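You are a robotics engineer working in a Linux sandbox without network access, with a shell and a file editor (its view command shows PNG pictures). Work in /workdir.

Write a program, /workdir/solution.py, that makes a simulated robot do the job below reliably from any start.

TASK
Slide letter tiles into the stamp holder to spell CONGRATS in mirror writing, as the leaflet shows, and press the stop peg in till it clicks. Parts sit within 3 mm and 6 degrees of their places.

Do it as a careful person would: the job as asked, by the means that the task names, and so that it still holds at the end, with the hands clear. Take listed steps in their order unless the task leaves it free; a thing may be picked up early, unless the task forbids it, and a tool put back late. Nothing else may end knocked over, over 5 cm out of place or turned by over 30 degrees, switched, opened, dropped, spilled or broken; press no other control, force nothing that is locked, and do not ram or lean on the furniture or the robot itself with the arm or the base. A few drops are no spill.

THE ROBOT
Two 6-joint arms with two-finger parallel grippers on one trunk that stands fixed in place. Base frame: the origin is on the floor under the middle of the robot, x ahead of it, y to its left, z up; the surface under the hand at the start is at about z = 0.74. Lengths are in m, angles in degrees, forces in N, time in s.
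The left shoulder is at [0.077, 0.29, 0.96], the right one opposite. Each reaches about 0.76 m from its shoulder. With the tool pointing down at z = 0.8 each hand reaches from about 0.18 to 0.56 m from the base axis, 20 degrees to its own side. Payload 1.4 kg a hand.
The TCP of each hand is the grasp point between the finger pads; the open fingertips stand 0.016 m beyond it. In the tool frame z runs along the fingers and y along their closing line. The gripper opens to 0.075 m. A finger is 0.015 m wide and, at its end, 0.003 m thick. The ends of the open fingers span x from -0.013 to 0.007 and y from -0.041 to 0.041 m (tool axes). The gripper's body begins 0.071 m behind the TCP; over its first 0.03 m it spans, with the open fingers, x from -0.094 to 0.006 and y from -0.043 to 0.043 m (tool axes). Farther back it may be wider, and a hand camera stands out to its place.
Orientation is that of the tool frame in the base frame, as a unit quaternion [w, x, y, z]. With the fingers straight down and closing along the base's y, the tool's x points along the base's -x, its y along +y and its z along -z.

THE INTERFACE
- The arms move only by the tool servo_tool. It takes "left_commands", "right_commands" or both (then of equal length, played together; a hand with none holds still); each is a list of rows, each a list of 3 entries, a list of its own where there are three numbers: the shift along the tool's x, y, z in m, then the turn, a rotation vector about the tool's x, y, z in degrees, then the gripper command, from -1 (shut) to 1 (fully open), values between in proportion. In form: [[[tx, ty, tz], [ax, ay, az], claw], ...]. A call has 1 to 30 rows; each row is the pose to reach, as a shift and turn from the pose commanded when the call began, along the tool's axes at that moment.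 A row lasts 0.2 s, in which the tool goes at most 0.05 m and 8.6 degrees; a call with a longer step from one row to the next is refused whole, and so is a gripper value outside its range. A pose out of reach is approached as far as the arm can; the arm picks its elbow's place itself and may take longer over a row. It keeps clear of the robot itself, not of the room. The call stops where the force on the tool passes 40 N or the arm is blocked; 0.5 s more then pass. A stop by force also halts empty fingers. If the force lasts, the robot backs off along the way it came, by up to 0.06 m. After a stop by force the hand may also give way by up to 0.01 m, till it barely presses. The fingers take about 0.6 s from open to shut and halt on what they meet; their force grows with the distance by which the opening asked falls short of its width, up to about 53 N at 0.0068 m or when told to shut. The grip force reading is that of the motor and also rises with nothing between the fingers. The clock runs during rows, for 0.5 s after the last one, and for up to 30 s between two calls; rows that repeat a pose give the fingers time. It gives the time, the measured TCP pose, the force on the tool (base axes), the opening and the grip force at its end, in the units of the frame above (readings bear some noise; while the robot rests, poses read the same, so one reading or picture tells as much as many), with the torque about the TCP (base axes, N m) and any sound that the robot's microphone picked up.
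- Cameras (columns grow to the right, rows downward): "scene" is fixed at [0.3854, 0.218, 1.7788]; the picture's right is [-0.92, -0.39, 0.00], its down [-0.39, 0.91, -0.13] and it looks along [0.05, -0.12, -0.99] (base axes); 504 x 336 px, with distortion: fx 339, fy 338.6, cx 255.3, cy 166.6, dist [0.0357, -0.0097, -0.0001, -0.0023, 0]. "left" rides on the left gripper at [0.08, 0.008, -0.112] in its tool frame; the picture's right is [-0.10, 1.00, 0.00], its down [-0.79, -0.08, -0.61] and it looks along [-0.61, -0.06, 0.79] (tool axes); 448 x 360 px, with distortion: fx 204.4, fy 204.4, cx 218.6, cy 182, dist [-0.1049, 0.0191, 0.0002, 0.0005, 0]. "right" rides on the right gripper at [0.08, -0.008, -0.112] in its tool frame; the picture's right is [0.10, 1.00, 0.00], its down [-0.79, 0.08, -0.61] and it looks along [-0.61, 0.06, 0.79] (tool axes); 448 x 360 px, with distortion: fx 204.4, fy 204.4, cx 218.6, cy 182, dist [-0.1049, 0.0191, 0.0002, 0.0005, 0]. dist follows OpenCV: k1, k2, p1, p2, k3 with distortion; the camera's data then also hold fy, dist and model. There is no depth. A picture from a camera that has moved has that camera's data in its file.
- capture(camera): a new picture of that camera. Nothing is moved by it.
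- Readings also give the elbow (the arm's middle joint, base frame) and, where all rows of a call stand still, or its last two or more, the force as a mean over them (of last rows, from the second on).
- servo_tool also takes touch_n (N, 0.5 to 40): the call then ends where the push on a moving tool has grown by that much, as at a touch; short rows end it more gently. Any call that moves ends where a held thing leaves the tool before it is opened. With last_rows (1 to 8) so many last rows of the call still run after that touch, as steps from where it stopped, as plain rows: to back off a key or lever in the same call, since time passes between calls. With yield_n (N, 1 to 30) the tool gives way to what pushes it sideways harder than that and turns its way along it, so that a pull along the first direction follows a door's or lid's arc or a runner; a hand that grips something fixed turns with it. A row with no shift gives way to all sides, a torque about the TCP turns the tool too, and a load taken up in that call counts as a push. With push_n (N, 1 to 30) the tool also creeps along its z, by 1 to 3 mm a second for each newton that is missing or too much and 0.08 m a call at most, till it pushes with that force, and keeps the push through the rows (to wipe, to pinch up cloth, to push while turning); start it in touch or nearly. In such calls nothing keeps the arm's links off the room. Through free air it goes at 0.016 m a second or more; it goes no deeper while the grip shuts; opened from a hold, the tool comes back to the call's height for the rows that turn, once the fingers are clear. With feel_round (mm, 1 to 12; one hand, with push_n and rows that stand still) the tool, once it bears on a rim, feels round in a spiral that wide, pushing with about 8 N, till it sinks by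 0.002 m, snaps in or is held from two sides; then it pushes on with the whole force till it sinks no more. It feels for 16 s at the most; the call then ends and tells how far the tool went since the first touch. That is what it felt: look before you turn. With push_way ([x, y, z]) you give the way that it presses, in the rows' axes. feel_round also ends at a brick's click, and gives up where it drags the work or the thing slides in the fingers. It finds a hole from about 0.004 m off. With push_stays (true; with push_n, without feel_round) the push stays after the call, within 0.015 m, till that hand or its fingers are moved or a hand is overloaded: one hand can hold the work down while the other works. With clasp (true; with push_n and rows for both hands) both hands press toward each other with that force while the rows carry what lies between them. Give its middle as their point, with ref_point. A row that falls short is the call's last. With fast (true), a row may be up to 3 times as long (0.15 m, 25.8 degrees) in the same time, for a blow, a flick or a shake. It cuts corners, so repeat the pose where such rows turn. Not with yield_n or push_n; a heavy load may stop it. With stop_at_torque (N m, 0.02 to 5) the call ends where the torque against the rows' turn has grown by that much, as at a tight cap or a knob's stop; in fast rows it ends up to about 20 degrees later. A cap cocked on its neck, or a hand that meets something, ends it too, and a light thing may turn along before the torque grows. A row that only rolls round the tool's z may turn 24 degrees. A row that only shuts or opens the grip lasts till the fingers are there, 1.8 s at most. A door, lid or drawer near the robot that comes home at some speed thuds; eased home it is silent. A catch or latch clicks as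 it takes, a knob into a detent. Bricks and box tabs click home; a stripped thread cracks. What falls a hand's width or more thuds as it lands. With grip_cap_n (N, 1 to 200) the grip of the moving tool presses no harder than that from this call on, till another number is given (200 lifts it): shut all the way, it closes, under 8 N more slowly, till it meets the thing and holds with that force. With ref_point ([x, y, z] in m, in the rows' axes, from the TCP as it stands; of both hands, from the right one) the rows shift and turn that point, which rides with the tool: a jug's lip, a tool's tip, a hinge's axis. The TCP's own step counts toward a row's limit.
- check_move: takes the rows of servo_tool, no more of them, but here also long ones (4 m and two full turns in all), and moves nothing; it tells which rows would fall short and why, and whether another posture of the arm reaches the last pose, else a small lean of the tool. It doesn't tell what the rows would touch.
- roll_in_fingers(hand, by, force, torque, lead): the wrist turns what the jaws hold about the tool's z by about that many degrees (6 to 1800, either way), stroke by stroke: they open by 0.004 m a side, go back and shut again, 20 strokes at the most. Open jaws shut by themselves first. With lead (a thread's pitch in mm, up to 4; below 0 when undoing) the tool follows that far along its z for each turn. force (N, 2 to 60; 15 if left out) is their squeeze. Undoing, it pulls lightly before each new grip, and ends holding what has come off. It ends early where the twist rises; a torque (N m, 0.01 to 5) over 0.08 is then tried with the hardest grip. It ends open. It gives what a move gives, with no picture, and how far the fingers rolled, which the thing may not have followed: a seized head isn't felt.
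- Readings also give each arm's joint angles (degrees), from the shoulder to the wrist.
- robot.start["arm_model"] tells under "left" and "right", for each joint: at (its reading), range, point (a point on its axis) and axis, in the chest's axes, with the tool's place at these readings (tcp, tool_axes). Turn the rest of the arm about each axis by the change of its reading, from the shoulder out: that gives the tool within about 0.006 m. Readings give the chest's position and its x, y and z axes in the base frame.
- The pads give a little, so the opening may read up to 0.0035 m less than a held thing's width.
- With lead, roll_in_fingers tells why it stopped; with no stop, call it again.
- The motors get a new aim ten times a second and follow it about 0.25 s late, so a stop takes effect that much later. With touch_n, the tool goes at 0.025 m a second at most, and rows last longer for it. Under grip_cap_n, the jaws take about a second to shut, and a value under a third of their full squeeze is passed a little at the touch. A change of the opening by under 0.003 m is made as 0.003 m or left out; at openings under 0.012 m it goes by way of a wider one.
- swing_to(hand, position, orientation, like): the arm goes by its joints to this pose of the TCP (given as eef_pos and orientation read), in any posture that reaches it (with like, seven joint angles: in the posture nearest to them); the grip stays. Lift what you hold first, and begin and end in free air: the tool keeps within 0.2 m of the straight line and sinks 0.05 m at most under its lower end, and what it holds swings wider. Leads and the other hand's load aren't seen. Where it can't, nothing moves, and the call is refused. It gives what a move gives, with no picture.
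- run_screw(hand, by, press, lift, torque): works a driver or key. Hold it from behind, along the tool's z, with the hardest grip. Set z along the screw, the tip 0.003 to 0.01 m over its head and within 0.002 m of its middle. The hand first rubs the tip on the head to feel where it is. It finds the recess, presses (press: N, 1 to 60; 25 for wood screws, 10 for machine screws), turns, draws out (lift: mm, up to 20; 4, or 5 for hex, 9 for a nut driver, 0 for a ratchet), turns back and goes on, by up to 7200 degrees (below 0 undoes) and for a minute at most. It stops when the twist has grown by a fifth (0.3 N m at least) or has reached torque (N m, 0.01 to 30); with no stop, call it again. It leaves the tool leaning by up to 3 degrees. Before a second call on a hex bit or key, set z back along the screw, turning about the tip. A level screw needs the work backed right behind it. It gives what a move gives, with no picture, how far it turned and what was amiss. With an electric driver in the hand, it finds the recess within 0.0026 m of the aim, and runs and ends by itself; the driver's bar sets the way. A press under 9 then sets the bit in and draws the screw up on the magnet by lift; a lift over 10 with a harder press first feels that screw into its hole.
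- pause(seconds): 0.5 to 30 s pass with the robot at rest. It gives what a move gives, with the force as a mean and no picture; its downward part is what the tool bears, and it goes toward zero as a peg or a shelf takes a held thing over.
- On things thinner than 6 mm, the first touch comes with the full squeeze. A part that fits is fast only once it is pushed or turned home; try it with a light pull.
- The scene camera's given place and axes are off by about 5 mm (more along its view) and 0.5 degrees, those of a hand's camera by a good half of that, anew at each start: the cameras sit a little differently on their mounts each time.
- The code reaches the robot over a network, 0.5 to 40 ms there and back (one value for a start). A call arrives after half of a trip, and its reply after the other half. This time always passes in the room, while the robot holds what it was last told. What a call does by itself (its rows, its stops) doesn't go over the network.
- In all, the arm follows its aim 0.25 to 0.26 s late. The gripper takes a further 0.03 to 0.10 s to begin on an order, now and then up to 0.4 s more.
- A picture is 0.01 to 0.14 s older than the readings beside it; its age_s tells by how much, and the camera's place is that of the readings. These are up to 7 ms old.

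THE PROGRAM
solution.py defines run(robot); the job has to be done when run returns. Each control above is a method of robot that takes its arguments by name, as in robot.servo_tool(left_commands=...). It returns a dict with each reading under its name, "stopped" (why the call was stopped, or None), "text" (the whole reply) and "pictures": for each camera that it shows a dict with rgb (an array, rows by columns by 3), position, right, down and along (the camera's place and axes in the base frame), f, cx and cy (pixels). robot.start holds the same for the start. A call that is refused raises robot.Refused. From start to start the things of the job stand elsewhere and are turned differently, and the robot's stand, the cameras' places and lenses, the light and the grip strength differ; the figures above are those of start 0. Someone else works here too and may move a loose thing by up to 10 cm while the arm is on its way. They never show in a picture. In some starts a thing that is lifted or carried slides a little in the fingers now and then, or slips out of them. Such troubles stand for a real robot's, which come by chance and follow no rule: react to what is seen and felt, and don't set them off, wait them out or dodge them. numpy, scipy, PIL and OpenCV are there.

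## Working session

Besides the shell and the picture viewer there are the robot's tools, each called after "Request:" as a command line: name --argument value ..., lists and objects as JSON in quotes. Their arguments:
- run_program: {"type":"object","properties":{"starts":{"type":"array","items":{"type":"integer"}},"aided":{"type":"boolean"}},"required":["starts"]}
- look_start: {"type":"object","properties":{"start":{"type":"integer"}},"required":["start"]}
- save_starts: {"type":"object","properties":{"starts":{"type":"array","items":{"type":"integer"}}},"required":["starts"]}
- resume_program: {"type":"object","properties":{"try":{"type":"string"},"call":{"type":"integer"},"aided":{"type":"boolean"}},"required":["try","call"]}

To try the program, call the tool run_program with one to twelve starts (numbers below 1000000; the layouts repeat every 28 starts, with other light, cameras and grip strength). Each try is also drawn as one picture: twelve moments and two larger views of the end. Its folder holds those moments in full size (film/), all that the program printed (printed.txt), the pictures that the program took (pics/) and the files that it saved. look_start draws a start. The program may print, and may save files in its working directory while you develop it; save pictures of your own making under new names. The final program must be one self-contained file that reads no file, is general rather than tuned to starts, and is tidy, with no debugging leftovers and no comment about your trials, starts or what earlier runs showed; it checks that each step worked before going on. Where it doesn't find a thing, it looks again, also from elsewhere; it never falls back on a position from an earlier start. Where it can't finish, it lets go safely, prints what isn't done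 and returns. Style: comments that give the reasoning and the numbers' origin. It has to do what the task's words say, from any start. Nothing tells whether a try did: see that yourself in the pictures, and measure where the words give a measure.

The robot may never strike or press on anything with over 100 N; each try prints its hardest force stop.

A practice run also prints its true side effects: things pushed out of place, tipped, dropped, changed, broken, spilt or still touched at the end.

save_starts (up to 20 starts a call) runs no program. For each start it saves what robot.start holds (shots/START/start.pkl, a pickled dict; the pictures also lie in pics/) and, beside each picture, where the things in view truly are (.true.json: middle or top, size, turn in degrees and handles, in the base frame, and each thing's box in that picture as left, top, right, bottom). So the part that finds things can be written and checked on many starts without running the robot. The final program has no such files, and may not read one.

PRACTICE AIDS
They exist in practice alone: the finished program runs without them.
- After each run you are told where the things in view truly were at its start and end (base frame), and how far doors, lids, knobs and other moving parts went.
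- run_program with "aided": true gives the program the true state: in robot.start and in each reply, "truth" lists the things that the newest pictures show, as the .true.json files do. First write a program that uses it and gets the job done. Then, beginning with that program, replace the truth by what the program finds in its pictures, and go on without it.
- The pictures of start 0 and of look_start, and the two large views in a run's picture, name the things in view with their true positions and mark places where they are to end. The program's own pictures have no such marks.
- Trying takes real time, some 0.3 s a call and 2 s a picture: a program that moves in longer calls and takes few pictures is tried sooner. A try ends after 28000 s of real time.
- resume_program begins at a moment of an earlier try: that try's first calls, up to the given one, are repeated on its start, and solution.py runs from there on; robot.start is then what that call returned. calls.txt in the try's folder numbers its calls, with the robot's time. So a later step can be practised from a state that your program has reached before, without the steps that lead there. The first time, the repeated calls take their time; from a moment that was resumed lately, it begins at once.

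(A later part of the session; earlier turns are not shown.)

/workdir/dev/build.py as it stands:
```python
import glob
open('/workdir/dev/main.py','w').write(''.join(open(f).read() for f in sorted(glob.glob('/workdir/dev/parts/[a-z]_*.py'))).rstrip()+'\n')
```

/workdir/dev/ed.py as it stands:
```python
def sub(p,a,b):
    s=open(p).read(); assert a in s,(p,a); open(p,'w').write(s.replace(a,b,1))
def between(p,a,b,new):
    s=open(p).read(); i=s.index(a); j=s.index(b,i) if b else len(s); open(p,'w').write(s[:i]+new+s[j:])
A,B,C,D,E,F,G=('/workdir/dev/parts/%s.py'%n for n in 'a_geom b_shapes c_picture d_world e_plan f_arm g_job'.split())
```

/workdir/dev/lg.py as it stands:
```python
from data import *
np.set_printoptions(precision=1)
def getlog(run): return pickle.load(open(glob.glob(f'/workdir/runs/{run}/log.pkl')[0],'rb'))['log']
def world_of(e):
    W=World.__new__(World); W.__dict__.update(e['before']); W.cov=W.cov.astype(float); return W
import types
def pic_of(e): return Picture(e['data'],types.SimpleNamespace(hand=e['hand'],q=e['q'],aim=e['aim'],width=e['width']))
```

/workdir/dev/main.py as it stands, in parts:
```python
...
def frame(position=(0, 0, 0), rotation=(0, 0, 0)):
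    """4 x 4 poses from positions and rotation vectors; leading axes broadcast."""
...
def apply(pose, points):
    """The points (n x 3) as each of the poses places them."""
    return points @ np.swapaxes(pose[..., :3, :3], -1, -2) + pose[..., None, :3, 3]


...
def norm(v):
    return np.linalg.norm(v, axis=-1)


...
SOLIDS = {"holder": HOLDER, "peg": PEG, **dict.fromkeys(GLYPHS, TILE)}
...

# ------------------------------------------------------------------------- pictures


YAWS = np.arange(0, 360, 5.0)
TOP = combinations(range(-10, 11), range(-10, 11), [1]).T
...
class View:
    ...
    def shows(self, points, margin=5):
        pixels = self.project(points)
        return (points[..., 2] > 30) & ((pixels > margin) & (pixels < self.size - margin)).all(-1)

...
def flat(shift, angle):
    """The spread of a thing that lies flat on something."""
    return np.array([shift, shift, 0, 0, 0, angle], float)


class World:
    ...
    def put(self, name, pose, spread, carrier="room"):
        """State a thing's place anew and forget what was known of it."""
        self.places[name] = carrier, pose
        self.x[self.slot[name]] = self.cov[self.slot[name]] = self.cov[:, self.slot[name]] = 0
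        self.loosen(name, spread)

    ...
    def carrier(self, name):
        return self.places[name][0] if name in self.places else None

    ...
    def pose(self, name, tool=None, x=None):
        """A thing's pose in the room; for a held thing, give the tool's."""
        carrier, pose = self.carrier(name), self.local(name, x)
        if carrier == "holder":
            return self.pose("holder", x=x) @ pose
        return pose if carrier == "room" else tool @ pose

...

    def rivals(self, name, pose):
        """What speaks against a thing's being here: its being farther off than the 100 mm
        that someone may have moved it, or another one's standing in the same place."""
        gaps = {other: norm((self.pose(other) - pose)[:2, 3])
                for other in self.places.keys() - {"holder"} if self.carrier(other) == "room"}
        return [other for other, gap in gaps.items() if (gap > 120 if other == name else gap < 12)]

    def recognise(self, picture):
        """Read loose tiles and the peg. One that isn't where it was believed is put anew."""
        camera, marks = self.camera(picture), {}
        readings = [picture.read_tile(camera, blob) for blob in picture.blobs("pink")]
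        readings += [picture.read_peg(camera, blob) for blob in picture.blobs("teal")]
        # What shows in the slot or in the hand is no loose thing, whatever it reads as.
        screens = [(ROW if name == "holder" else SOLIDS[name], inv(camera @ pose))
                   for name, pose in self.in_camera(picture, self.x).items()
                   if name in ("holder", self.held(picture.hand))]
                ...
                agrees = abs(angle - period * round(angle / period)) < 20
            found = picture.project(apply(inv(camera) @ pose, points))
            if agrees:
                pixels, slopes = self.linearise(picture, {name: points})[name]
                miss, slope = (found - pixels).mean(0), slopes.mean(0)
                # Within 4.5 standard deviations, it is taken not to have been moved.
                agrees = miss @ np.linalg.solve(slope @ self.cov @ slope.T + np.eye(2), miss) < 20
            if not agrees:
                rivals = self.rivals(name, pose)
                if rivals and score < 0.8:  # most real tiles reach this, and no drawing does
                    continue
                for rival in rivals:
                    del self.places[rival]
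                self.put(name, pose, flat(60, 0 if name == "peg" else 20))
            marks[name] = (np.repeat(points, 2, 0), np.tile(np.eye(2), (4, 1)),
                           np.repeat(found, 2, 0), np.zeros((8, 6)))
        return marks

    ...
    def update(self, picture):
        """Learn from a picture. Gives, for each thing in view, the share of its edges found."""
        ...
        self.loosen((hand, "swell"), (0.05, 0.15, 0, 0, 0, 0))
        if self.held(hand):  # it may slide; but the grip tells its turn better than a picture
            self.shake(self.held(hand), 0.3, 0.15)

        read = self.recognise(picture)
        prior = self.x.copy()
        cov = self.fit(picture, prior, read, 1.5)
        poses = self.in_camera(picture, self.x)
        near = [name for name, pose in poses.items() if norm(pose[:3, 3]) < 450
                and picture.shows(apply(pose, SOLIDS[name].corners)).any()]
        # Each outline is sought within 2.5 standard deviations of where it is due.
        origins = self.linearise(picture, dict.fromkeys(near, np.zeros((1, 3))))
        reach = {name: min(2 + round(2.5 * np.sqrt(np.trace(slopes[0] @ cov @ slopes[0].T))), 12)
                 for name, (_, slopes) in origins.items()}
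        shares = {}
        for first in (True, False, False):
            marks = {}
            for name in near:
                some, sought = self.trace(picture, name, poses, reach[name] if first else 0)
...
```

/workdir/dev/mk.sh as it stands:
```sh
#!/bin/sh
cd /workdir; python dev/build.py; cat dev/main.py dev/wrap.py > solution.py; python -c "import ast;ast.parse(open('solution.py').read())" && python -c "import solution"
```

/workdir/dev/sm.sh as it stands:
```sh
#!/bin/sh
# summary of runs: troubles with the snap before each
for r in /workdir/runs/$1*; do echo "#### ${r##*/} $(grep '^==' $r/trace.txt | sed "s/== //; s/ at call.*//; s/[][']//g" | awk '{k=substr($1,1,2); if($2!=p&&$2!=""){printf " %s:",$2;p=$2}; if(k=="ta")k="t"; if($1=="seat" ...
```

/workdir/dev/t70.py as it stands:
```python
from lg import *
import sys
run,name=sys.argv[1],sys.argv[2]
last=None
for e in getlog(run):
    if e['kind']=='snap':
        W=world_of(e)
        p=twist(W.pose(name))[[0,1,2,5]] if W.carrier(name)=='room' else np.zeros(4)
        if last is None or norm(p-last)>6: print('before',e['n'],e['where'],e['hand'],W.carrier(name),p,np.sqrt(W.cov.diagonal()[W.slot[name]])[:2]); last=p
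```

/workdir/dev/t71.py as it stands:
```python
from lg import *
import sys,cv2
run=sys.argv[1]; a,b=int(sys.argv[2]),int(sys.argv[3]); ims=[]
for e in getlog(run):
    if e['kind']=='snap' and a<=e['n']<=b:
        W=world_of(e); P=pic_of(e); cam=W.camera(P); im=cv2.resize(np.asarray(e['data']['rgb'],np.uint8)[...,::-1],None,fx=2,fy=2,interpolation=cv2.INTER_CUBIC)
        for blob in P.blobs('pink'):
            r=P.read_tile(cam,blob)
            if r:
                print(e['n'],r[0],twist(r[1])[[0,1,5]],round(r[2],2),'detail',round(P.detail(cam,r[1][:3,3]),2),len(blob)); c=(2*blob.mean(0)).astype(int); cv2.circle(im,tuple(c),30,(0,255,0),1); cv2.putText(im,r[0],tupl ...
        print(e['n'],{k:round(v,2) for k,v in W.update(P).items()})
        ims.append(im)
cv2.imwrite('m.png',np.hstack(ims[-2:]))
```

```bash
cd /workdir/dev; grep "^18 " t31_before.txt | cut -c1-200; python t71.py 043_start170 296 301; python t71.py 043_start170 5 16;  python t78.py | grep -v "^  "; cat t9.py | head -30
```

```text
18 H0.5 | R via | G drag r [25. -1.] tilt30 blindTrue AGAIN | C via | peg l  yaw -0 tilt -10 cost 1.4 gap 3.9 4s
297 C [552.1 155.  -15. ] 0.9 detail 0.62 595
297 N [500.1 186.5  75. ] 0.86 detail 0.58 712
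297 Y [447.5 -84.1 -75. ] 0.86 detail 0.59 353
297 {'N': 0.91, 'Y': 0.97, 'C': 1.0, 'holder': 0.78}
7 T [ 290.5 -119.7 -110. ] 0.8 detail 0.3 355
7 R [ 368.5  128.4 -175. ] 0.84 detail 0.51 267
7 E [ 392.1  244.  -100. ] 0.76 detail 0.49 287
7 O [451.6 322.7  15. ] 0.83 detail 0.36 244
7 {'R': 0.92, 'O': 0.98, 'T': 1.0, 'E': 1.0}
10 R [ 360.9  130.4 -175. ] 0.88 detail 0.74 698
10 C [583.7 155.  -15. ] 0.75 detail 0.29 322
10 {'R': 0.87, 'C': 0.97}
13 R [355.2 134.1 180. ] 0.74 detail 0.87 1042
13 E [ 381.3  246.7 -100. ] 0.9 detail 0.69 1002
13 O [441.  325.5  15. ] 0.86 detail 0.44 698
13 S [458.5 251.5 -75. ] 0.76 detail 0.51 538
13 N [512.2 182.9  80. ] 0.78 detail 0.44 359
13 A [ 464.4  -24.  -155. ] 0.78 detail 0.4 383
13 Y [452.5 -90.4 -75. ] 0.76 detail 0.32 386
13 {'R': 1.0, 'O': 1.0, 'E': 1.0, 'A': 0.93, 'N': 0.93, 'Y': 0.95, 'S': 1.0}
16 A [ 458.9  -24.9 -155. ] 0.86 detail 0.64 745
16 R [ 349.4  130.9 -175. ] 0.83 detail 0.74 805
16 E [ 375.2  244.1 -100. ] 0.87 detail 0.44 447
16 {'R': 0.9, 'E': 0.98, 'A': 1.0}
[550.4  83.3   0.    0.    0.  -37.8] [503.3 111.7   0.    0.    0.  -38.1] 54.96840369235247
0 4.429790534043718 -116.75296404533265 1.1368683772161603e-13 1.1368683772161603e-13 [[np.float64(0.4), np.float64(0.4), np.float64(0.4)], [np.float64(inf), np.float64(inf), np.float64(inf)]] True
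15 4.200127236390756 -120.11856247921384 -0.1682802452831993 -0.1682802452831993 [[np.float64(0.4), np.float64(0.4), np.float64(0.4)], [np.float64(inf), np.float64(inf), np.float64(inf)]] True
30 3.970463938737737 -123.48416091309502 -0.33656049056651227 -0.33656049056651227 [[np.float64(0.4), np.float64(0.4), np.float64(0.4)], [np.float64(inf), np.float64(inf), np.float64(inf)]] True
40 3.8173550736357242 -125.72789320234915 -0.44874732075533075 -0.44874732075533075 [[np.float64(0.4), np.float64(0.4), np.float64(0.4)], [np.float64(inf), np.float64(inf), np.float64(inf)]] True
from data import *
import lay,json
from t3 import start_of
WALLS={1:617,4:754,7:609,8:661,10:665,13:657,16:765,18:715,20:829,22:669,9:666,12:623}
def true_world(s):
    W=World(start_of(f'start{s}')); T=truths(lay.truth(s).values())
    for n,p in T.items(): W.put(n,p,flat(1,1))
    P=Planner(W); P.wall=(np.array([1,1,0])/2**.5,WALLS.get(s,2000)); return W,T,P
if __name__=='__main__':
  PU,PC=pushers()
  for s in map(int,sys.argv[1:]) if sys.argv[1:] else range(28):
    W,T,P=true_world(s); out=[]; t0=time.time()
    for i,n in enumerate([*WORD,'peg']):
        if n not in T: continue
        G,c=grips(n); pick={h:P.cost(h,T[n]@G,NARROW,[n])+c for h in SIDE}; seat={h:P.seating(h,n,G).min(0) for h in SIDE}
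        d=min((pick[h]+seat[h]).min() for h in SIDE); pk=min(pick[h].min() for h in SIDE); st=min((seat[h]+c).min() for h in SIDE)
        o=n+(' %.0f'%d if np.isfinite(d) else ' via' if np.isfinite(pk) else ' FAR')+('' if np.isfinite(st) else ' NOSEAT')
        if n!='peg':
            P.vacated.append(T[n][:3,3]); W.put(n,frame((PLACES[n],0,FLOOR)),flat(1,1),'holder')
            if i in (0,7):
                pc=min((PC+np.max([P.cost(h,T['holder']@frame((x,0,FLOOR))@PU,0,[n,'holder']) for x in (SET_X+RUN_UP,PLACES[n])],0)).min() for h in SIDE); o+=' push %.1f'%pc
        out.append(o)
    print(s,' | '.join(out))
```

```bash
cd /workdir/dev; cat > e51.py <<'E'
from ed import *
between(D,'    def rivals(self','    def recognise(','''    def standing_at(self, pose):
        """The loose things that are believed to stand in this very place."""
        return {name for name in self.places.keys() - {"holder"}
                if self.carrier(name) == "room" and norm((self.pose(name) - pose)[:2, 3]) < 12}

''')
between(D,'                rivals = self.rivals','                self.put(name, pose, flat(60','''                # No misreading scores 0.8. Under that, a thing is not taken to stand in
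                # another's place, nor to have been moved by much over 100 mm.
                far = name in self.places and norm((self.pose(name) - pose)[:2, 3]) > 120
                if score < 0.8 and (far or self.standing_at(pose) - {name}):
                    continue
''')
sub(D,'''        near = [name for name, pose in poses.items() if norm(pose[:3, 3]) < 450
                and picture''','''        # Tiles share their outline, so one is not sought where another was just read.
        ousted = set().union(*(self.standing_at(self.pose(name)) for name in read)) - read.keys()
        near = [name for name, pose in poses.items() if name not in ousted and norm(pose[:3, 3]) < 450
                and picture''')
sub(D,'''        near = [name for name, pose in poses.items() if name not in ousted and norm(pose[:3, 3]) < 450
                and picture.shows(apply(pose, SOLIDS[name].corners)).any()]
''','''        near = [name for name, pose in poses.items() if norm(pose[:3, 3]) < 450
                and picture.shows(apply(pose, SOLIDS[name].corners)).any() and name not in ousted]
''')
sub(C,'''pictures


YAWS''','''pictures

YAWS''')
E
python e51.py; python build.py; awk 'length>100{print FILENAME":"FNR}' main.py; cat > t80.py <<'E'
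from lg import *
# misreading drill: T believed at Y's place; O believed at the drawing
L={e['n']:e for e in getlog('043_start170') if e['kind']=='snap'}
e=L[297]; W=world_of(e); W.put('G',W.pose('Y'),flat(2,2)); print(W.update(pic_of(e)))
e=L[13]; W=world_of(e); W.put('O',frame((770,-6,0)),flat(2,2)); print(W.update(pic_of(e)),W.pose('O')[:2,3])
E
python t80.py
```

```text
{'N': 0.9148936170212766, 'Y': 0.0, 'C': 1.0, 'holder': 0.7884615384615384}
{'R': 1.0, 'O': 1.0, 'E': 1.0, 'A': 0.9302325581395349, 'N': 0.9347826086956522, 'Y': 0.9512195121951219, 'S': 1.0} [435.7 322.9]
```

```bash
cd /workdir; sh dev/mk.sh; rm -f trace.txt
```

```text
(no output)
```

Request:
run_program --starts '[198,205,186,187,188,189,190,191,192,193,194,195]'

```text
start 198: the program ran to its end; ended at 896 s after 538 calls; force stops 0; side effects: none; picture: runs/044_start198/film.png
truly, at the start (base frame, m): stamp holder middle [0.275, 0.116, 0.751], turned -76.0 degrees; letter s tile middle [0.459, 0.249, 0.752], turned -76.0 degrees; letter t tile middle [0.279, -0.111, 0.752], turned -109.0 degrees; letter a tile middle [0.466, -0.021, 0.752], turned -159.0 degrees; letter r tile middle [0.36, 0.133, 0.752], turned -178.0 degrees; letter g tile middle [0.532, -0.143, 0.752], turned 72.0 degrees; letter n tile middle [0.511, 0.183, 0.752], turned -102.0 degrees; letter o tile middle [0.442, 0.321, 0.752], turned -158.0 degrees; letter c tile middle [0.562, 0.151, 0.752], turned -18.0 degrees; teal stop peg middle [0.323, -0.173, 0.761], turned -172.0 degrees; lemon bar middle [0.35, -0.375, 0.753], turned -94.0 degrees; letter e tile middle [0.385, 0.245, 0.752], turned -99.0 degrees; brownie middle [0.345, -0.465, 0.753], turned -85.0 degrees; red velvet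 bar middle [0.44, -0.375, 0.753], turned -81.0 degrees; blondie middle [0.435, -0.465, 0.753], turned -98.0 degrees; pink box inner wall middle [0.39, -0.569, 0.741], turned to -0.0 degrees (shut 90.0, open 0.0)
truly, at the end (base frame, m): stamp holder middle [0.275, 0.116, 0.751], turned -76.0 degrees; letter g tile middle [0.275, 0.119, 0.766], turned -76.0 degrees; letter n tile middle [0.28, 0.097, 0.766], turned -76.0 degrees; letter o tile middle [0.285, 0.076, 0.766], turned -76.0 degrees; letter c tile middle [0.29, 0.055, 0.766], turned -76.0 degrees; teal stop peg middle [0.296, 0.032, 0.761], turned -113.0 degrees; lemon bar middle [0.35, -0.375, 0.753], turned -94.0 degrees; letter e tile middle [0.385, 0.245, 0.752], turned -99.0 degrees; brownie middle [0.345, -0.465, 0.753], turned -85.0 degrees; red velvet bar middle [0.44, -0.375, 0.753], turned -81.0 degrees; peg block middle [0.323, -0.173, 0.747], turned -82.0 degrees; blondie middle [0.435, -0.465, 0.753], turned -98.0 degrees
truly, parts that move: pink box inner wall turns from 90 (shut) to 0 (open) degrees: -0 at the start, -0 to -0 on the way, -0 at the end

start 205: the program ran to its end; ended at 1027 s after 608 calls; force stops 0; side effects: none; picture: runs/044_start205/film.png
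truly, at the start (base frame, m): stamp holder middle [0.438, -0.023, 0.751], turned -139.0 degrees; letter s tile middle [0.585, -0.002, 0.752], turned -122.0 degrees; letter t tile middle [0.308, -0.009, 0.752], turned 112.0 degrees; letter a tile middle [0.62, -0.05, 0.752], turned -20.0 degrees; letter r tile middle [0.388, 0.077, 0.752], turned 64.0 degrees; letter g tile middle [0.463, 0.158, 0.752], turned -164.0 degrees; letter n tile middle [0.658, 0.034, 0.752], turned 167.0 degrees; letter o tile middle [0.349, 0.042, 0.752], turned -176.0 degrees; letter c tile middle [0.547, -0.129, 0.752], turned -139.0 degrees; teal stop peg middle [0.258, -0.185, 0.761], turned 116.0 degrees; peg block middle [0.258, -0.185, 0.747], turned -154.0 degrees; letter y tile middle [0.368, -0.205, 0.752], turned -119.0 degrees; letter e tile middle [0.552, 0.078, 0.752], turned -144.0 degrees; red velvet bar middle [0.152, -0.4, 0.753], turned -126.0 degrees; stamp leaflet middle [0.674, -0.252, 0.873], turned -136.0 degrees
truly, at the end (base frame, m): stamp holder middle [0.438, -0.023, 0.751], turned -139.0 degrees; letter s tile middle [0.506, 0.036, 0.766], turned -139.0 degrees; letter t tile middle [0.489, 0.022, 0.766], turned -139.0 degrees; letter a tile middle [0.473, 0.008, 0.766], turned -139.0 degrees; letter r tile middle [0.456, -0.006, 0.766], turned -139.0 degrees; letter g tile middle [0.44, -0.021, 0.766], turned -139.0 degrees; letter n tile middle [0.424, -0.035, 0.766], turned 41.0 degrees; letter o tile middle [0.407, -0.05, 0.766], turned -139.0 degrees; letter c tile middle [0.391, -0.064, 0.766], turned -139.0 degrees; teal stop peg middle [0.372, -0.08, 0.761], turned 97.0 degrees; letter y tile middle [0.368, -0.205, 0.752], turned -119.0 degrees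; red velvet bar middle [0.152, -0.4, 0.753], turned -126.0 degrees; peg block middle [0.258, -0.185, 0.747], turned -154.0 degrees; blondie middle [0.085, -0.46, 0.753], turned -143.0 degrees
S stopped short of its place
the way to G has changed

start 186: the program ran to its end; ended at 1180 s after 679 calls; force stops 0; side effects: none; picture: runs/044_start186/film.png
truly, at the start (base frame, m): stamp holder middle [0.41, 0.071, 0.751], turned -121.0 degrees; letter s tile middle [0.66, 0.102, 0.752], turned -164.0 degrees; letter t tile middle [0.355, -0.107, 0.752], turned 30.0 degrees; letter a tile middle [0.477, -0.084, 0.752], turned -100.0 degrees; letter r tile middle [0.601, -0.05, 0.752], turned 24.0 degrees; letter g tile middle [0.178, -0.203, 0.752], turned 159.0 degrees; letter n tile middle [0.407, -0.059, 0.752], turned 130.0 degrees; letter o tile middle [0.606, 0.266, 0.752], turned -91.0 degrees; letter c tile middle [0.708, 0.134, 0.752], turned 42.0 degrees; teal stop peg middle [0.229, -0.16, 0.761], turned 112.0 degrees; peg block middle [0.229, -0.16, 0.747], turned -158.0 degrees; letter y tile middle [0.403, -0.17, 0.752], turned -119.0 degrees; red velvet bar middle [0.187, -0.364, 0.753], turned -126.0 degrees
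truly, at the end (base frame, m): stamp holder middle [0.41, 0.072, 0.751], turned -121.0 degrees; letter s tile middle [0.455, 0.149, 0.766], turned 59.0 degrees; letter t tile middle [0.445, 0.13, 0.766], turned -121.0 degrees; letter a tile middle [0.433, 0.112, 0.766], turned -121.0 degrees; letter r tile middle [0.423, 0.093, 0.766], turned -121.0 degrees; letter g tile middle [0.411, 0.074, 0.766], turned -121.0 degrees; letter n tile middle [0.4, 0.055, 0.766], turned 59.0 degrees; letter o tile middle [0.389, 0.036, 0.766], turned -121.0 degrees; letter c tile middle [0.378, 0.018, 0.766], turned -121.0 degrees; teal stop peg middle [0.365, -0.003, 0.761], turned -39.0 degrees; red velvet bar middle [0.187, -0.364, 0.753], turned -126.0 degrees; peg block middle [0.229, -0.159, 0.747], turned -158.0 degrees; letter y tile middle [0.403, -0.17, 0.752], turned -119.0 degrees
the way to A has changed

start 187: the program ran to its end; ended at 876 s after 524 calls; force stops 0; side effects: none; picture: runs/044_start187/film.png
truly, at the start (base frame, m): stamp holder middle [0.478, -0.07, 0.751], turned -133.0 degrees; letter s tile middle [0.622, -0.058, 0.752], turned -145.0 degrees; letter t tile middle [0.382, -0.335, 0.752], turned 10.0 degrees; letter a tile middle [0.285, -0.051, 0.752], turned -56.0 degrees; letter r tile middle [0.464, 0.016, 0.752], turned 32.0 degrees; letter g tile middle [0.294, -0.348, 0.752], turned -75.0 degrees; letter n tile middle [0.61, -0.144, 0.752], turned 88.0 degrees; letter o tile middle [0.448, -0.292, 0.752], turned -35.0 degrees; letter c tile middle [0.413, 0.076, 0.752], turned 140.0 degrees; teal stop peg middle [0.237, -0.176, 0.761], turned 106.0 degrees; letter y tile middle [0.403, -0.24, 0.752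], turned -119.0 degrees; peg block middle [0.237, -0.176, 0.747], turned -164.0 degrees; red velvet bar middle [0.187, -0.435, 0.753], turned -126.0 degrees; stamp leaflet middle [0.626, -0.346, 0.873], turned -140.0 degrees; letter e tile middle [0.587, 0.042, 0.752], turned -144.0 degrees
truly, at the end (base frame, m): stamp holder middle [0.478, -0.07, 0.751], turned -133.0 degrees; letter s tile middle [0.54, -0.004, 0.766], turned -133.0 degrees; letter t tile middle [0.525, -0.02, 0.766], turned -133.0 degrees; letter a tile middle [0.51, -0.036, 0.766], turned -133.0 degrees; letter r tile middle [0.495, -0.051, 0.766], turned -133.0 degrees; letter g tile middle [0.48, -0.068, 0.766], turned -133.0 degrees; letter n tile middle [0.465, -0.083, 0.766], turned 47.0 degrees; letter o tile middle [0.45, -0.099, 0.766], turned -133.0 degrees; letter c tile middle [0.435, -0.115, 0.766], turned -133.0 degrees; teal stop peg middle [0.419, -0.133, 0.761], turned 138.0 degrees; red velvet bar middle [0.187, -0.435, 0.753], turned -126.0 degrees; letter y tile middle [0.403, -0.24, 0.752], turned -119.0 degrees; peg block middle [0.239, -0.175, 0.747], turned -164.0 degrees; stamp leaflet middle [0.626, -0.346, 0.873], turned -140.0 degrees
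truly, parts that move: pink box left front ear turns from 90 (shut) to 0 (open) degrees: -0 at the start, -0 to -0 on the way, -0 at the end; pink box front wall turns from 90 (shut) to 0 (open) degrees: -0 at the start, -0 to -0 on the way, -0 at the end

start 188: the program ran to its end; ended at 1048 s after 597 calls; force stops 0; side effects: none; picture: runs/044_start188/film.png
truly, at the start (base frame, m): stamp holder middle [0.534, 0.095, 0.751], turned -145.0 degrees; letter s tile middle [0.7, 0.048, 0.752], turned -137.0 degrees; letter t tile middle [0.47, 0.16, 0.752], turned 86.0 degrees; letter a tile middle [0.4, 0.125, 0.752], turned -7.0 degrees; letter r tile middle [0.562, -0.084, 0.752], turned -65.0 degrees; letter g tile middle [0.611, 0.242, 0.752], turned -21.0 degrees; letter n tile middle [0.4, -0.102, 0.752], turned 10.0 degrees; letter o tile middle [0.547, 0.28, 0.752], turned 150.0 degrees; letter c tile middle [0.443, -0.033, 0.752], turned -89.0 degrees; teal stop peg middle [0.296, -0.026, 0.761], turned 163.0 degrees; peg block middle [0.296, -0.026, 0.747], turned -107.0 degrees; lemon bar middle [0.194, -0.23, 0.753], turned -139.0 degrees; red velvet bar middle [0.258, -0.293, 0.753], turned -126.0 degrees; letter y tile middle [0.474, -0.099, 0.752], turned -119.0 degrees; blondie middle [0.191, -0.354, 0.753], turned -143.0 degrees
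truly, at the end (base frame, m): stamp holder middle [0.534, 0.095, 0.751], turned -145.0 degrees; letter s tile middle [0.607, 0.147, 0.766], turned -145.0 degrees; letter t tile middle [0.59, 0.134, 0.766], turned -145.0 degrees; letter a tile middle [0.572, 0.122, 0.766], turned -145.0 degrees; letter r tile middle [0.554, 0.109, 0.766], turned -145.0 degrees; letter g tile middle [0.536, 0.096, 0.766], turned -145.0 degrees; letter n tile middle [0.519, 0.084, 0.766], turned 35.0 degrees; letter o tile middle [0.501, 0.071, 0.766], turned 35.0 degrees; letter c tile middle [0.483, 0.059, 0.766], turned -145.0 degrees; teal stop peg middle [0.463, 0.045, 0.761], turned -71.0 degrees; red velvet bar middle [0.258, -0.293, 0.753], turned -126.0 degrees; blondie middle [0.191, -0.354, 0.753], turned -143.0 degrees; lemon bar middle [0.194, -0.23, 0.753], turned -139.0 degrees
truly, parts that move: pink box left front ear turns from 90 (shut) to 0 (open) degrees: -0 at the start, -0 to -0 on the way, -0 at the end; pink box inner wall turns from 90 (shut) to 0 (open) degrees: -0 at the start, -0 to -0 on the way, -0 at the end
S is not where it should be

start 189: the program ran to its end; ended at 1098 s after 615 calls; force stops 0; side effects: none; picture: runs/044_start189/film.png
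truly, at the start (base frame, m): stamp holder middle [0.389, 0.099, 0.751], turned -146.0 degrees; letter s tile middle [0.624, -0.054, 0.752], turned -123.0 degrees; letter t tile middle [0.448, 0.003, 0.752], turned 37.0 degrees; letter a tile middle [0.292, -0.06, 0.752], turned -142.0 degrees; letter r tile middle [0.728, 0.132, 0.752], turned 18.0 degrees; letter g tile middle [0.538, 0.03, 0.752], turned 148.0 degrees; letter n tile middle [0.296, -0.198, 0.752], turned -151.0 degrees; letter o tile middle [0.463, -0.079, 0.752], turned -78.0 degrees; letter c tile middle [0.664, 0.156, 0.752], turned -45.0 degrees; teal stop peg middle [0.366, -0.096, 0.761], turned 152.0 degrees; peg block middle [0.366, -0.096, 0.747], turned -118.0 degrees; letter y tile middle [0.403, -0.17, 0.752], turned -119.0 degrees; letter e tile middle [0.587, 0.113, 0.752], turned -144.0 degrees; red velvet bar middle [0.187, -0.364, 0.753], turned -126.0 degrees; stamp leaflet middle [0.705, -0.185, 0.873], turned -131.0 degrees
truly, at the end (base frame, m): stamp holder middle [0.389, 0.099, 0.751], turned -146.0 degrees; letter s tile middle [0.464, 0.149, 0.766], turned -146.0 degrees; letter t tile middle [0.446, 0.137, 0.766], turned -146.0 degrees; letter a tile middle [0.428, 0.125, 0.766], turned -146.0 degrees; letter r tile middle [0.41, 0.113, 0.766], turned -146.0 degrees; letter g tile middle [0.392, 0.101, 0.766], turned -146.0 degrees; letter n tile middle [0.374, 0.088, 0.766], turned -146.0 degrees; letter o tile middle [0.355, 0.076, 0.766], turned -146.0 degrees; letter c tile middle [0.337, 0.064, 0.766], turned -146.0 degrees; teal stop peg middle [0.318, 0.05, 0.761], turned 142.0 degrees; red velvet bar middle [0.187, -0.364, 0.753], turned -126.0 degrees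; lemon bar middle [0.124, -0.301, 0.753], turned -139.0 degrees; blondie middle [0.12, -0.424, 0.753], turned -143.0 degrees; letter y tile middle [0.403, -0.17, 0.752], turned -119.0 degrees
G is not where it should be

start 190: the program ran to its end; ended at 1243 s after 742 calls; force stops 0; side effects: none; picture: runs/044_start190/film.png
truly, at the start (base frame, m): stamp holder middle [0.516, 0.223, 0.751], turned 46.0 degrees; letter s tile middle [0.603, -0.083, 0.752], turned -122.0 degrees; letter t tile middle [0.415, 0.084, 0.752], turned 143.0 degrees; letter a tile middle [0.251, -0.296, 0.752], turned 177.0 degrees; letter r tile middle [0.447, -0.2, 0.752], turned 76.0 degrees; letter g tile middle [0.411, -0.041, 0.752], turned 161.0 degrees; letter n tile middle [0.547, 0.01, 0.752], turned -126.0 degrees; letter o tile middle [0.445, 0.025, 0.752], turned 74.0 degrees; letter c tile middle [0.29, -0.092, 0.752], turned -86.0 degrees; teal stop peg middle [0.247, -0.175, 0.761], turned 148.0 degrees; peg block middle [0.247, -0.175, 0.747], turned -122.0 degrees; letter y tile middle [0.368, -0.205, 0.752], turned -119.0 degrees; letter e tile middle [0.552, 0.078, 0.752], turned -144.0 degrees; stamp leaflet middle [0.681, -0.208, 0.873], turned -137.0 degrees; red velvet bar middle [0.152, -0.4, 0.753], turned -126.0 degrees
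truly, at the end (base frame, m): stamp holder middle [0.513, 0.221, 0.751], turned 45.0 degrees; letter s tile middle [0.45, 0.157, 0.766], turned 45.0 degrees; letter t tile middle [0.466, 0.173, 0.766], turned 45.0 degrees; letter a tile middle [0.481, 0.188, 0.766], turned 45.0 degrees; letter r tile middle [0.497, 0.203, 0.766], turned 45.0 degrees; letter g tile middle [0.512, 0.219, 0.766], turned 45.0 degrees; letter n tile middle [0.527, 0.235, 0.766], turned 45.0 degrees; letter o tile middle [0.543, 0.25, 0.766], turned -135.0 degrees; letter c tile middle [0.558, 0.266, 0.766], turned 46.0 degrees; teal stop peg middle [0.574, 0.283, 0.761], turned -123.0 degrees; red velvet bar middle [0.152, -0.4, 0.753], turned -126.0 degrees; letter y tile middle [0.368, -0.205, 0.752], turned -119.0 degrees; peg block middle [0.247, -0.175, 0.747], turned -122.0 degrees
truly, parts that move: pink box inner wall turns from 90 (shut) to 0 (open) degrees: -0 at the start, -0 to -0 on the way, -0 at the end; pink box front wall turns from 90 (shut) to 0 (open) degrees: -0 at the start, -0 to -0 on the way, -0 at the end; pink box right front ear turns from 90 (shut) to 0 (open) degrees: -0 at the start, -0 to -0 on the way, -0 at the end
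C is not where it should be

start 191: the program ran to its end; ended at 1181 s after 672 calls; force stops 0; side effects: none; picture: runs/044_start191/film.png
truly, at the start (base frame, m): stamp holder middle [0.463, 0.059, 0.751], turned -118.0 degrees; letter s tile middle [0.654, 0.208, 0.752], turned -102.0 degrees; letter t tile middle [0.371, -0.121, 0.752], turned -56.0 degrees; letter a tile middle [0.604, 0.052, 0.752], turned 172.0 degrees; letter r tile middle [0.34, 0.049, 0.752], turned -25.0 degrees; letter g tile middle [0.539, 0.309, 0.752], turned -144.0 degrees; letter n tile middle [0.596, 0.319, 0.752], turned -50.0 degrees; letter o tile middle [0.625, -0.011, 0.752], turned 157.0 degrees; letter c tile middle [0.431, 0.293, 0.752], turned -150.0 degrees; teal stop peg middle [0.494, -0.172, 0.761], turned -156.0 degrees; letter e tile middle [0.485, 0.245, 0.752], turned -99.0 degrees; peg block middle [0.494, -0.172, 0.747], turned -66.0 degrees; letter y tile middle [0.555, -0.085, 0.752], turned -74.0 degrees; lemon bar middle [0.45, -0.375, 0.753], turned -94.0 degrees
truly, at the end (base frame, m): stamp holder middle [0.463, 0.059, 0.751], turned -118.0 degrees; letter s tile middle [0.505, 0.139, 0.766], turned -118.0 degrees; letter t tile middle [0.495, 0.12, 0.766], turned -118.0 degrees; letter a tile middle [0.485, 0.101, 0.766], turned -118.0 degrees; letter r tile middle [0.475, 0.081, 0.766], turned -118.0 degrees; letter g tile middle [0.465, 0.062, 0.766], turned -118.0 degrees; letter n tile middle [0.455, 0.043, 0.766], turned -118.0 degrees; letter o tile middle [0.445, 0.023, 0.766], turned 62.0 degrees; letter c tile middle [0.434, 0.004, 0.766], turned -118.0 degrees; teal stop peg middle [0.423, -0.017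, 0.761], turned -109.0 degrees; lemon bar middle [0.45, -0.375, 0.753], turned -94.0 degrees; brownie middle [0.445, -0.465, 0.753], turned -85.0 degrees; letter e tile middle [0.485, 0.245, 0.752], turned -99.0 degrees; red velvet bar middle [0.54, -0.375, 0.753], turned -81.0 degrees
truly, parts that move: pink box inner wall turns from 90 (shut) to 0 (open) degrees: -0 at the start, -0 to -0 on the way, -0 at the end
S is not where it should be

start 192: the program ran to its end; ended at 931 s after 552 calls; force stops 0; side effects: none; picture: runs/044_start192/film.png
truly, at the start (base frame, m): stamp holder middle [0.484, 0.058, 0.751], turned -145.0 degrees; letter s tile middle [0.677, 0.167, 0.752], turned -124.0 degrees; letter t tile middle [0.435, 0.142, 0.752], turned -178.0 degrees; letter a tile middle [0.326, 0.051, 0.752], turned -8.0 degrees; letter r tile middle [0.537, 0.229, 0.752], turned 74.0 degrees; letter g tile middle [0.539, -0.035, 0.752], turned 88.0 degrees; letter n tile middle [0.625, 0.045, 0.752], turned -161.0 degrees; letter o tile middle [0.501, -0.079, 0.752], turned -173.0 degrees; letter c tile middle [0.34, -0.02, 0.752], turned 137.0 degrees; teal stop peg middle [0.411, -0.191, 0.761], turned 153.0 degrees; red velvet bar middle [0.223, -0.329, 0.753], turned -126.0 degrees; blondie middle [0.156, -0.389, 0.753], turned -143.0 degrees; lemon bar middle [0.159, -0.265, 0.753], turned -139.0 degrees; pink box left front ear middle [0.086, -0.546, 0.741], turned to -0.0 degrees (shut 90.0, open 0.0); peg block middle [0.411, -0.191, 0.747], turned -117.0 degrees; pink box front wall middle [0.01, -0.471, 0.741], turned to -0.0 degrees (shut 90.0, open 0.0)
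truly, at the end (base frame, m): stamp holder middle [0.484, 0.058, 0.751], turned -145.0 degrees; letter s tile middle [0.557, 0.11, 0.766], turned -145.0 degrees; letter t tile middle [0.539, 0.097, 0.766], turned -145.0 degrees; letter a tile middle [0.522, 0.085, 0.766], turned -145.0 degrees; letter r tile middle [0.504, 0.072, 0.766], turned -145.0 degrees; letter g tile middle [0.486, 0.06, 0.766], turned -145.0 degrees; letter n tile middle [0.468, 0.047, 0.766], turned -145.0 degrees; letter o tile middle [0.451, 0.034, 0.766], turned -145.0 degrees; letter c tile middle [0.433, 0.022, 0.766], turned -145.0 degrees; teal stop peg middle [0.413, 0.008, 0.761], turned 158.0 degrees; red velvet bar middle [0.223, -0.329, 0.753], turned -126.0 degrees; blondie middle [0.156, -0.389, 0.753], turned -143.0 degrees; lemon bar middle [0.159, -0.265, 0.753], turned -139.0 degrees; peg block middle [0.41, -0.191, 0.747], turned -117.0 degrees; letter y tile middle [0.438, -0.134, 0.752], turned -119.0 degrees
truly, parts that move: pink box left front ear turns from 90 (shut) to 0 (open) degrees: -0 at the start, -0 to -0 on the way, -0 at the end; pink box front wall turns from 90 (shut) to 0 (open) degrees: -0 at the start, -0 to -0 on the way, -0 at the end
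S is not where it should be

start 193: the program ran to its end; ended at 969 s after 552 calls; force stops 0; side effects: none; picture: runs/044_start193/film.png
truly, at the start (base frame, m): stamp holder middle [0.465, -0.045, 0.751], turned -131.0 degrees; letter s tile middle [0.669, 0.028, 0.752], turned -98.0 degrees; letter t tile middle [0.277, -0.063, 0.752], turned 156.0 degrees; letter a tile middle [0.423, -0.297, 0.752], turned 111.0 degrees; letter r tile middle [0.527, 0.105, 0.752], turned -126.0 degrees; letter g tile middle [0.511, -0.141, 0.752], turned -127.0 degrees; letter n tile middle [0.349, -0.044, 0.752], turned -140.0 degrees; letter o tile middle [0.57, -0.158, 0.752], turned 175.0 degrees; letter c tile middle [0.639, -0.07, 0.752], turned 168.0 degrees; teal stop peg middle [0.296, -0.144, 0.761], turned 159.0 degrees; peg block middle [0.296, -0.144, 0.747], turned -111.0 degrees; letter y tile middle [0.403, -0.24, 0.752], turned -119.0 degrees; letter e tile middle [0.587, 0.042, 0.752], turned -144.0 degrees; red velvet bar middle [0.187, -0.435, 0.753], turned -126.0 degrees; stamp leaflet middle [0.673, -0.271, 0.873], turned -131.0 degrees
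truly, at the end (base frame, m): stamp holder middle [0.465, -0.045, 0.751], turned -132.0 degrees; letter s tile middle [0.525, 0.023, 0.766], turned -132.0 degrees; letter t tile middle [0.51, 0.006, 0.766], turned -131.0 degrees; letter a tile middle [0.496, -0.01, 0.766], turned -131.0 degrees; letter r tile middle [0.482, -0.027, 0.766], turned -131.0 degrees; letter g tile middle [0.467, -0.043, 0.766], turned -131.0 degrees; letter n tile middle [0.453, -0.059, 0.766], turned 49.0 degrees; letter o tile middle [0.439, -0.076, 0.766], turned -131.0 degrees; letter c tile middle [0.424, -0.092, 0.766], turned -131.0 degrees; teal stop peg middle [0.408, -0.11, 0.761], turned 163.0 degrees; red velvet bar middle [0.187, -0.435, 0.753], turned -126.0 degrees; letter y tile middle [0.403, -0.24, 0.752], turned -119.0 degrees; peg block middle [0.296, -0.144, 0.747], turned -111.0 degrees; blondie middle [0.12, -0.495, 0.753], turned -143.0 degrees

start 194: the program ran to its end; ended at 1006 s after 586 calls; force stops 0; side effects: none; picture: runs/044_start194/film.png
truly, at the start (base frame, m): stamp holder middle [0.418, -0.014, 0.751], turned -139.0 degrees; letter s tile middle [0.619, 0.083, 0.752], turned -116.0 degrees; letter t tile middle [0.478, -0.062, 0.752], turned 51.0 degrees; letter a tile middle [0.415, 0.086, 0.752], turned -150.0 degrees; letter r tile middle [0.393, 0.135, 0.752], turned 143.0 degrees; letter g tile middle [0.544, -0.109, 0.752], turned 72.0 degrees; letter n tile middle [0.36, 0.029, 0.752], turned 77.0 degrees; letter o tile middle [0.642, 0.157, 0.752], turned -172.0 degrees; letter c tile middle [0.58, -0.026, 0.752], turned 90.0 degrees; teal stop peg middle [0.253, -0.17, 0.761], turned 112.0 degrees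; peg block middle [0.253, -0.17, 0.747], turned -158.0 degrees; letter y tile middle [0.368, -0.205, 0.752], turned -119.0 degrees; letter e tile middle [0.552, 0.078, 0.752], turned -144.0 degrees; red velvet bar middle [0.152, -0.4, 0.753], turned -126.0 degrees; stamp leaflet middle [0.69, -0.249, 0.873], turned -139.0 degrees
truly, at the end (base frame, m): stamp holder middle [0.419, -0.014, 0.751], turned -139.0 degrees; letter s tile middle [0.487, 0.045, 0.766], turned -139.0 degrees; letter t tile middle [0.47, 0.031, 0.766], turned -139.0 degrees; letter a tile middle [0.454, 0.016, 0.766], turned -139.0 degrees; letter r tile middle [0.437, 0.002, 0.766], turned -139.0 degrees; letter g tile middle [0.421, -0.012, 0.766], turned -139.0 degrees; letter n tile middle [0.404, -0.027, 0.766], turned 41.0 degrees; letter o tile middle [0.388, -0.041, 0.766], turned 41.0 degrees; letter c tile middle [0.371, -0.055, 0.766], turned -139.0 degrees; teal stop peg middle [0.353, -0.071, 0.761], turned -175.0 degrees; letter y tile middle [0.368, -0.205, 0.752], turned -119.0 degrees; red velvet bar middle [0.152, -0.4, 0.753], turned -126.0 degrees; peg block middle [0.253, -0.17, 0.747], turned -158.0 degrees; blondie middle [0.085, -0.46, 0.753], turned -143.0 degrees

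start 195: the program ran to its end; ended at 962 s after 556 calls; force stops 0; side effects: none; picture: runs/044_start195/film.png
truly, at the start (base frame, m): stamp holder middle [0.462, 0.102, 0.751], turned -136.0 degrees; letter s tile middle [0.663, 0.1, 0.752], turned -120.0 degrees; letter t tile middle [0.309, 0.009, 0.752], turned 180.0 degrees; letter a tile middle [0.479, 0.223, 0.752], turned 174.0 degrees; letter r tile middle [0.576, 0.196, 0.752], turned -171.0 degrees; letter g tile middle [0.472, -0.006, 0.752], turned 147.0 degrees; letter n tile middle [0.35, -0.187, 0.752], turned 3.0 degrees; letter o tile middle [0.515, 0.033, 0.752], turned 102.0 degrees; letter c tile middle [0.602, 0.06, 0.752], turned 124.0 degrees; teal stop peg middle [0.384, -0.089, 0.761], turned 126.0 degrees; peg block middle [0.384, -0.089, 0.747], turned -144.0 degrees; letter y tile middle [0.438, -0.134, 0.752], turned -119.0 degrees; lemon bar middle [0.159, -0.265, 0.753], turned -139.0 degrees; red velvet bar middle [0.223, -0.329, 0.753], turned -126.0 degrees; letter e tile middle [0.622, 0.148, 0.752], turned -144.0 degrees; blondie middle [0.156, -0.389, 0.753], turned -143.0 degrees
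truly, at the end (base frame, m): stamp holder middle [0.462, 0.102, 0.751], turned -136.0 degrees; letter s tile middle [0.526, 0.165, 0.766], turned -136.0 degrees; letter t tile middle [0.511, 0.15, 0.766], turned -136.0 degrees; letter a tile middle [0.495, 0.135, 0.766], turned -136.0 degrees; letter r tile middle [0.48, 0.119, 0.766], turned -136.0 degrees; letter g tile middle [0.465, 0.104, 0.766], turned -136.0 degrees; letter n tile middle [0.449, 0.088, 0.766], turned 44.0 degrees; letter o tile middle [0.433, 0.074, 0.766], turned -136.0 degrees; letter c tile middle [0.418, 0.058, 0.766], turned -136.0 degrees; teal stop peg middle [0.4, 0.041, 0.761], turned 126.0 degrees; red velvet bar middle [0.223, -0.329, 0.753], turned -126.0 degrees; blondie middle [0.156, -0.389, 0.753], turned -143.0 degrees; lemon bar middle [0.159, -0.265, 0.753], turned -139.0 degrees
S is not where it should be
```

```bash
cd /workdir; sh dev/sm.sh 044 | grep -v "heard: snap\|^end {}"
```

```text
#### 044_start186 su, S:se,t,s,p, T:t,s,p, A:t,re,t,s,p, R:t,s,st,t,s,p, G:t,dr,se,t,s,p, N:t,s,p, O:t,s,p, C:t,dr,t,s,st,t,s,p, peg:t,s,pr,
 208 approach r A w53.7 share 0.92 h 0.98 est [ 94. 201.4 0. 0. 0. -5.8]  << the way to A has changed
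cpu 61 calls 679
#### 044_start187 su, S:t,s,p, T:t,s,p, A:t,s,p, R:t,s,p, G:t,s,p, N:t,s,p, O:t,s,p, C:t,s,p, peg:t,s,pr,
cpu 52 calls 524
#### 044_start188 su, S:se,t,dr,re,se,t,s,p, T:t,s,p, A:t,s,p, R:t,s,p, G:t,s,st,t,s,p, N:t,s,p, O:t,s,p, C:t,s,p, peg:t,s,pr,
 84 approach l S w53.6 share 0.00 h 0.97 est [-108.4 134.9 0. -0. -0. -171.9]  << S ?
cpu 59 calls 597
#### 044_start189 su, S:se,t,s,p, T:t,s,p, A:t,s,p, R:t,dr,t,s,st,t,s,p, G:t,re,se,t,s,p, N:t,s,p, O:t,s,p, C:t,dr,se,t,s,p, peg:t,s,pr,
 334 approach l G w54.0 share 0.00 h -1.00 est [-83.5 140.8 0. 0. 0. -65.7]  << G ?
cpu 57 calls 615
#### 044_start190 su,H, S:t,s,st,t,s,p, T:t,s,p, A:t,s,st,t,s,p, R:t,s,st,t,s,p, G:t,s,p, N:t,s,st,t,s,p, O:t,s,p, C:t,re,se,t,s,p, peg:t,s,pr,H,
 623 approach l C w54.0 share 0.00 h -1.00 est [-337. -95.7 0. -0. -0. -131.1]  << C ?
cpu 89 calls 742
#### 044_start191 su, S:se,t,re,se,t,s,p, T:t,s,p, A:t,s,p, R:t,s,p, G:t,s,p, N:t,s,p, O:t,s,p, C:t,s,p, peg:t,s,pr,
 83 approach l S w54.2 share 0.00 h -1.00 est [-220.9 100.4 0. 0. 0. 14.4]  << S ?
cpu 61 calls 672
#### 044_start192 su, S:se,t,dr,re,se,t,s,p, T:t,s,p, A:t,s,p, R:t,s,p, G:t,s,p, N:t,s,p, O:t,s,p, C:t,s,p, peg:t,s,pr,
 72 approach l S w54.2 share 0.00 h 0.99 est [-220.7 22.9 0. 0. 0. 20.3]  << S ?
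cpu 56 calls 552
#### 044_start193 su, S:t,s,p, T:t,s,p, A:t,s,p, R:t,s,p, G:t,s,p, N:t,s,p, O:t,s,p, C:t,s,p, peg:t,s,pr,
cpu 54 calls 552
#### 044_start194 su, S:t,s,p, T:t,s,p, A:t,s,p, R:t,s,p, G:t,s,p, N:t,s,p, O:t,s,p, C:t,s,p, peg:t,s,pr,
cpu 53 calls 586
#### 044_start195 su, S:t,re,se,t,dr,t,s,p, T:t,s,p, A:t,s,p, R:t,s,p, G:t,s,p, N:t,s,p, O:t,s,p, C:t,s,p, peg:t,s,pr,
 67 approach l S w53.8 share 0.00 h -1.00 est [-141. 141.1 0. 0. 0. 15.8]  << S ?
cpu 55 calls 556
#### 044_start198 su, S:t,s,p, T:t,s,p, A:t,s,p, R:t,s,p, G:t,s,st,t,s,p, N:t,s,p, O:t,s,p, C:t,s,p, peg:t,s,pr,
cpu 52 calls 538
#### 044_start205 su, S:t,s,p,re,p, T:t,s,p, A:t,s,st,t,s,p, R:t,s,p, G:t,re,t,s,p, N:t,s,p, O:t,s,p, C:t,s,p, peg:t,s,pr,
 112 slide r S w54.0 share 0.97 h 1.00 est [-70.9 0. 14. 0. 0. 1. ]  << S stopped short
 343 approach l G w54.0 share 0.86 h 0.92 est [ -62.2 -122. 0. 0. 0. -51.9]  << the way to G has changed
cpu 59 calls 608
```

```bash
cd /workdir/dev; for a in "188 S" "189 G" "190 C" "191 S" "192 S" "195 S"; do set -- $a; echo "== $1 $2"; python t70.py 044_start$1 $2 | cut -c1-80 | head -9; done; python show.py 044_start188 84 044_start189 334 044_start191 83 044_start195 67
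```

```text
== 188 S
before 7 survey left None [0. 0. 0. 0.] [0. 0.]
before 77 search right room [710.3  50.6   0.   43.7] [4.  3.7]
before 89 recover left None [0. 0. 0. 0.] [4.  3.7]
before 102 search right room [635.2  -8.    0.   19.6] [3.7 3.5]
before 112 take right right [0. 0. 0. 0.] [0.6 0.4]
== 189 G
before 8 survey left None [0. 0. 0. 0.] [0. 0.]
before 14 survey left room [537.9  29.    0.  149.3] [13.7 13.8]
before 339 recover left None [0. 0. 0. 0.] [2.  2.4]
before 344 search left room [483.4  92.7   0.  115.6] [2.4 1.7]
before 354 take left left [0. 0. 0. 0.] [0.9 0.4]
== 190 C
before 7 survey left None [0. 0. 0. 0.] [0. 0.]
before 11 survey left room [307.8 -98.5   0.  -83.8] [12.3 19.8]
before 15 survey left room [296.8 -89.6   0.  -84.8] [ 9.1 15.1]
before 18 survey left room [288.8 -92.2   0.  -85.8] [ 6.9 12. ]
before 628 recover left None [0. 0. 0. 0.] [0.9 1.2]
before 633 search left room [299.4   5.5   0.  -82.4] [1.  1.1]
before 643 take left left [0. 0. 0. 0.] [0.8 0.4]
== 191 S
before 7 survey left None [0. 0. 0. 0.] [0. 0.]
before 80 search left room [ 653.8  202.7    0.  -103.5] [4.1 4. ]
before 88 recover left None [0. 0. 0. 0.] [4.  3.9]
before 128 search left room [612.  263.4   0.   93.8] [4.  3.7]
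before 146 take left left [0. 0. 0. 0.] [0.4 0.7]
== 192 S
before 7 survey left None [0. 0. 0. 0.] [0. 0.]
before 69 search left room [ 684.5  155.4    0.  -125.1] [3.8 4.2]
before 77 recover left None [0. 0. 0. 0.] [3.8 4.1]
before 86 search left room [652.4 248.1   0.  -75.4] [4.5 3.4]
before 97 take left left [0. 0. 0. 0.] [0.4 0.6]
== 195 S
before 7 survey left None [0. 0. 0. 0.] [0. 0.]
before 54 survey right room [ 663.1  101.6    0.  -119.9] [6.5 7.2]
before 72 recover left None [0. 0. 0. 0.] [3.9 3.7]
before 77 search left room [682.2   8.2   0.   32.9] [4.  3.8]
before 95 drag left None [0. 0. 0. 0.] [4.  3.8]
before 102 approach right room [ 589.2    8.     0.  -145.5] [3.7 3.4]
before 109 take right right [0. 0. 0. 0.] [0.6 0.4]
```

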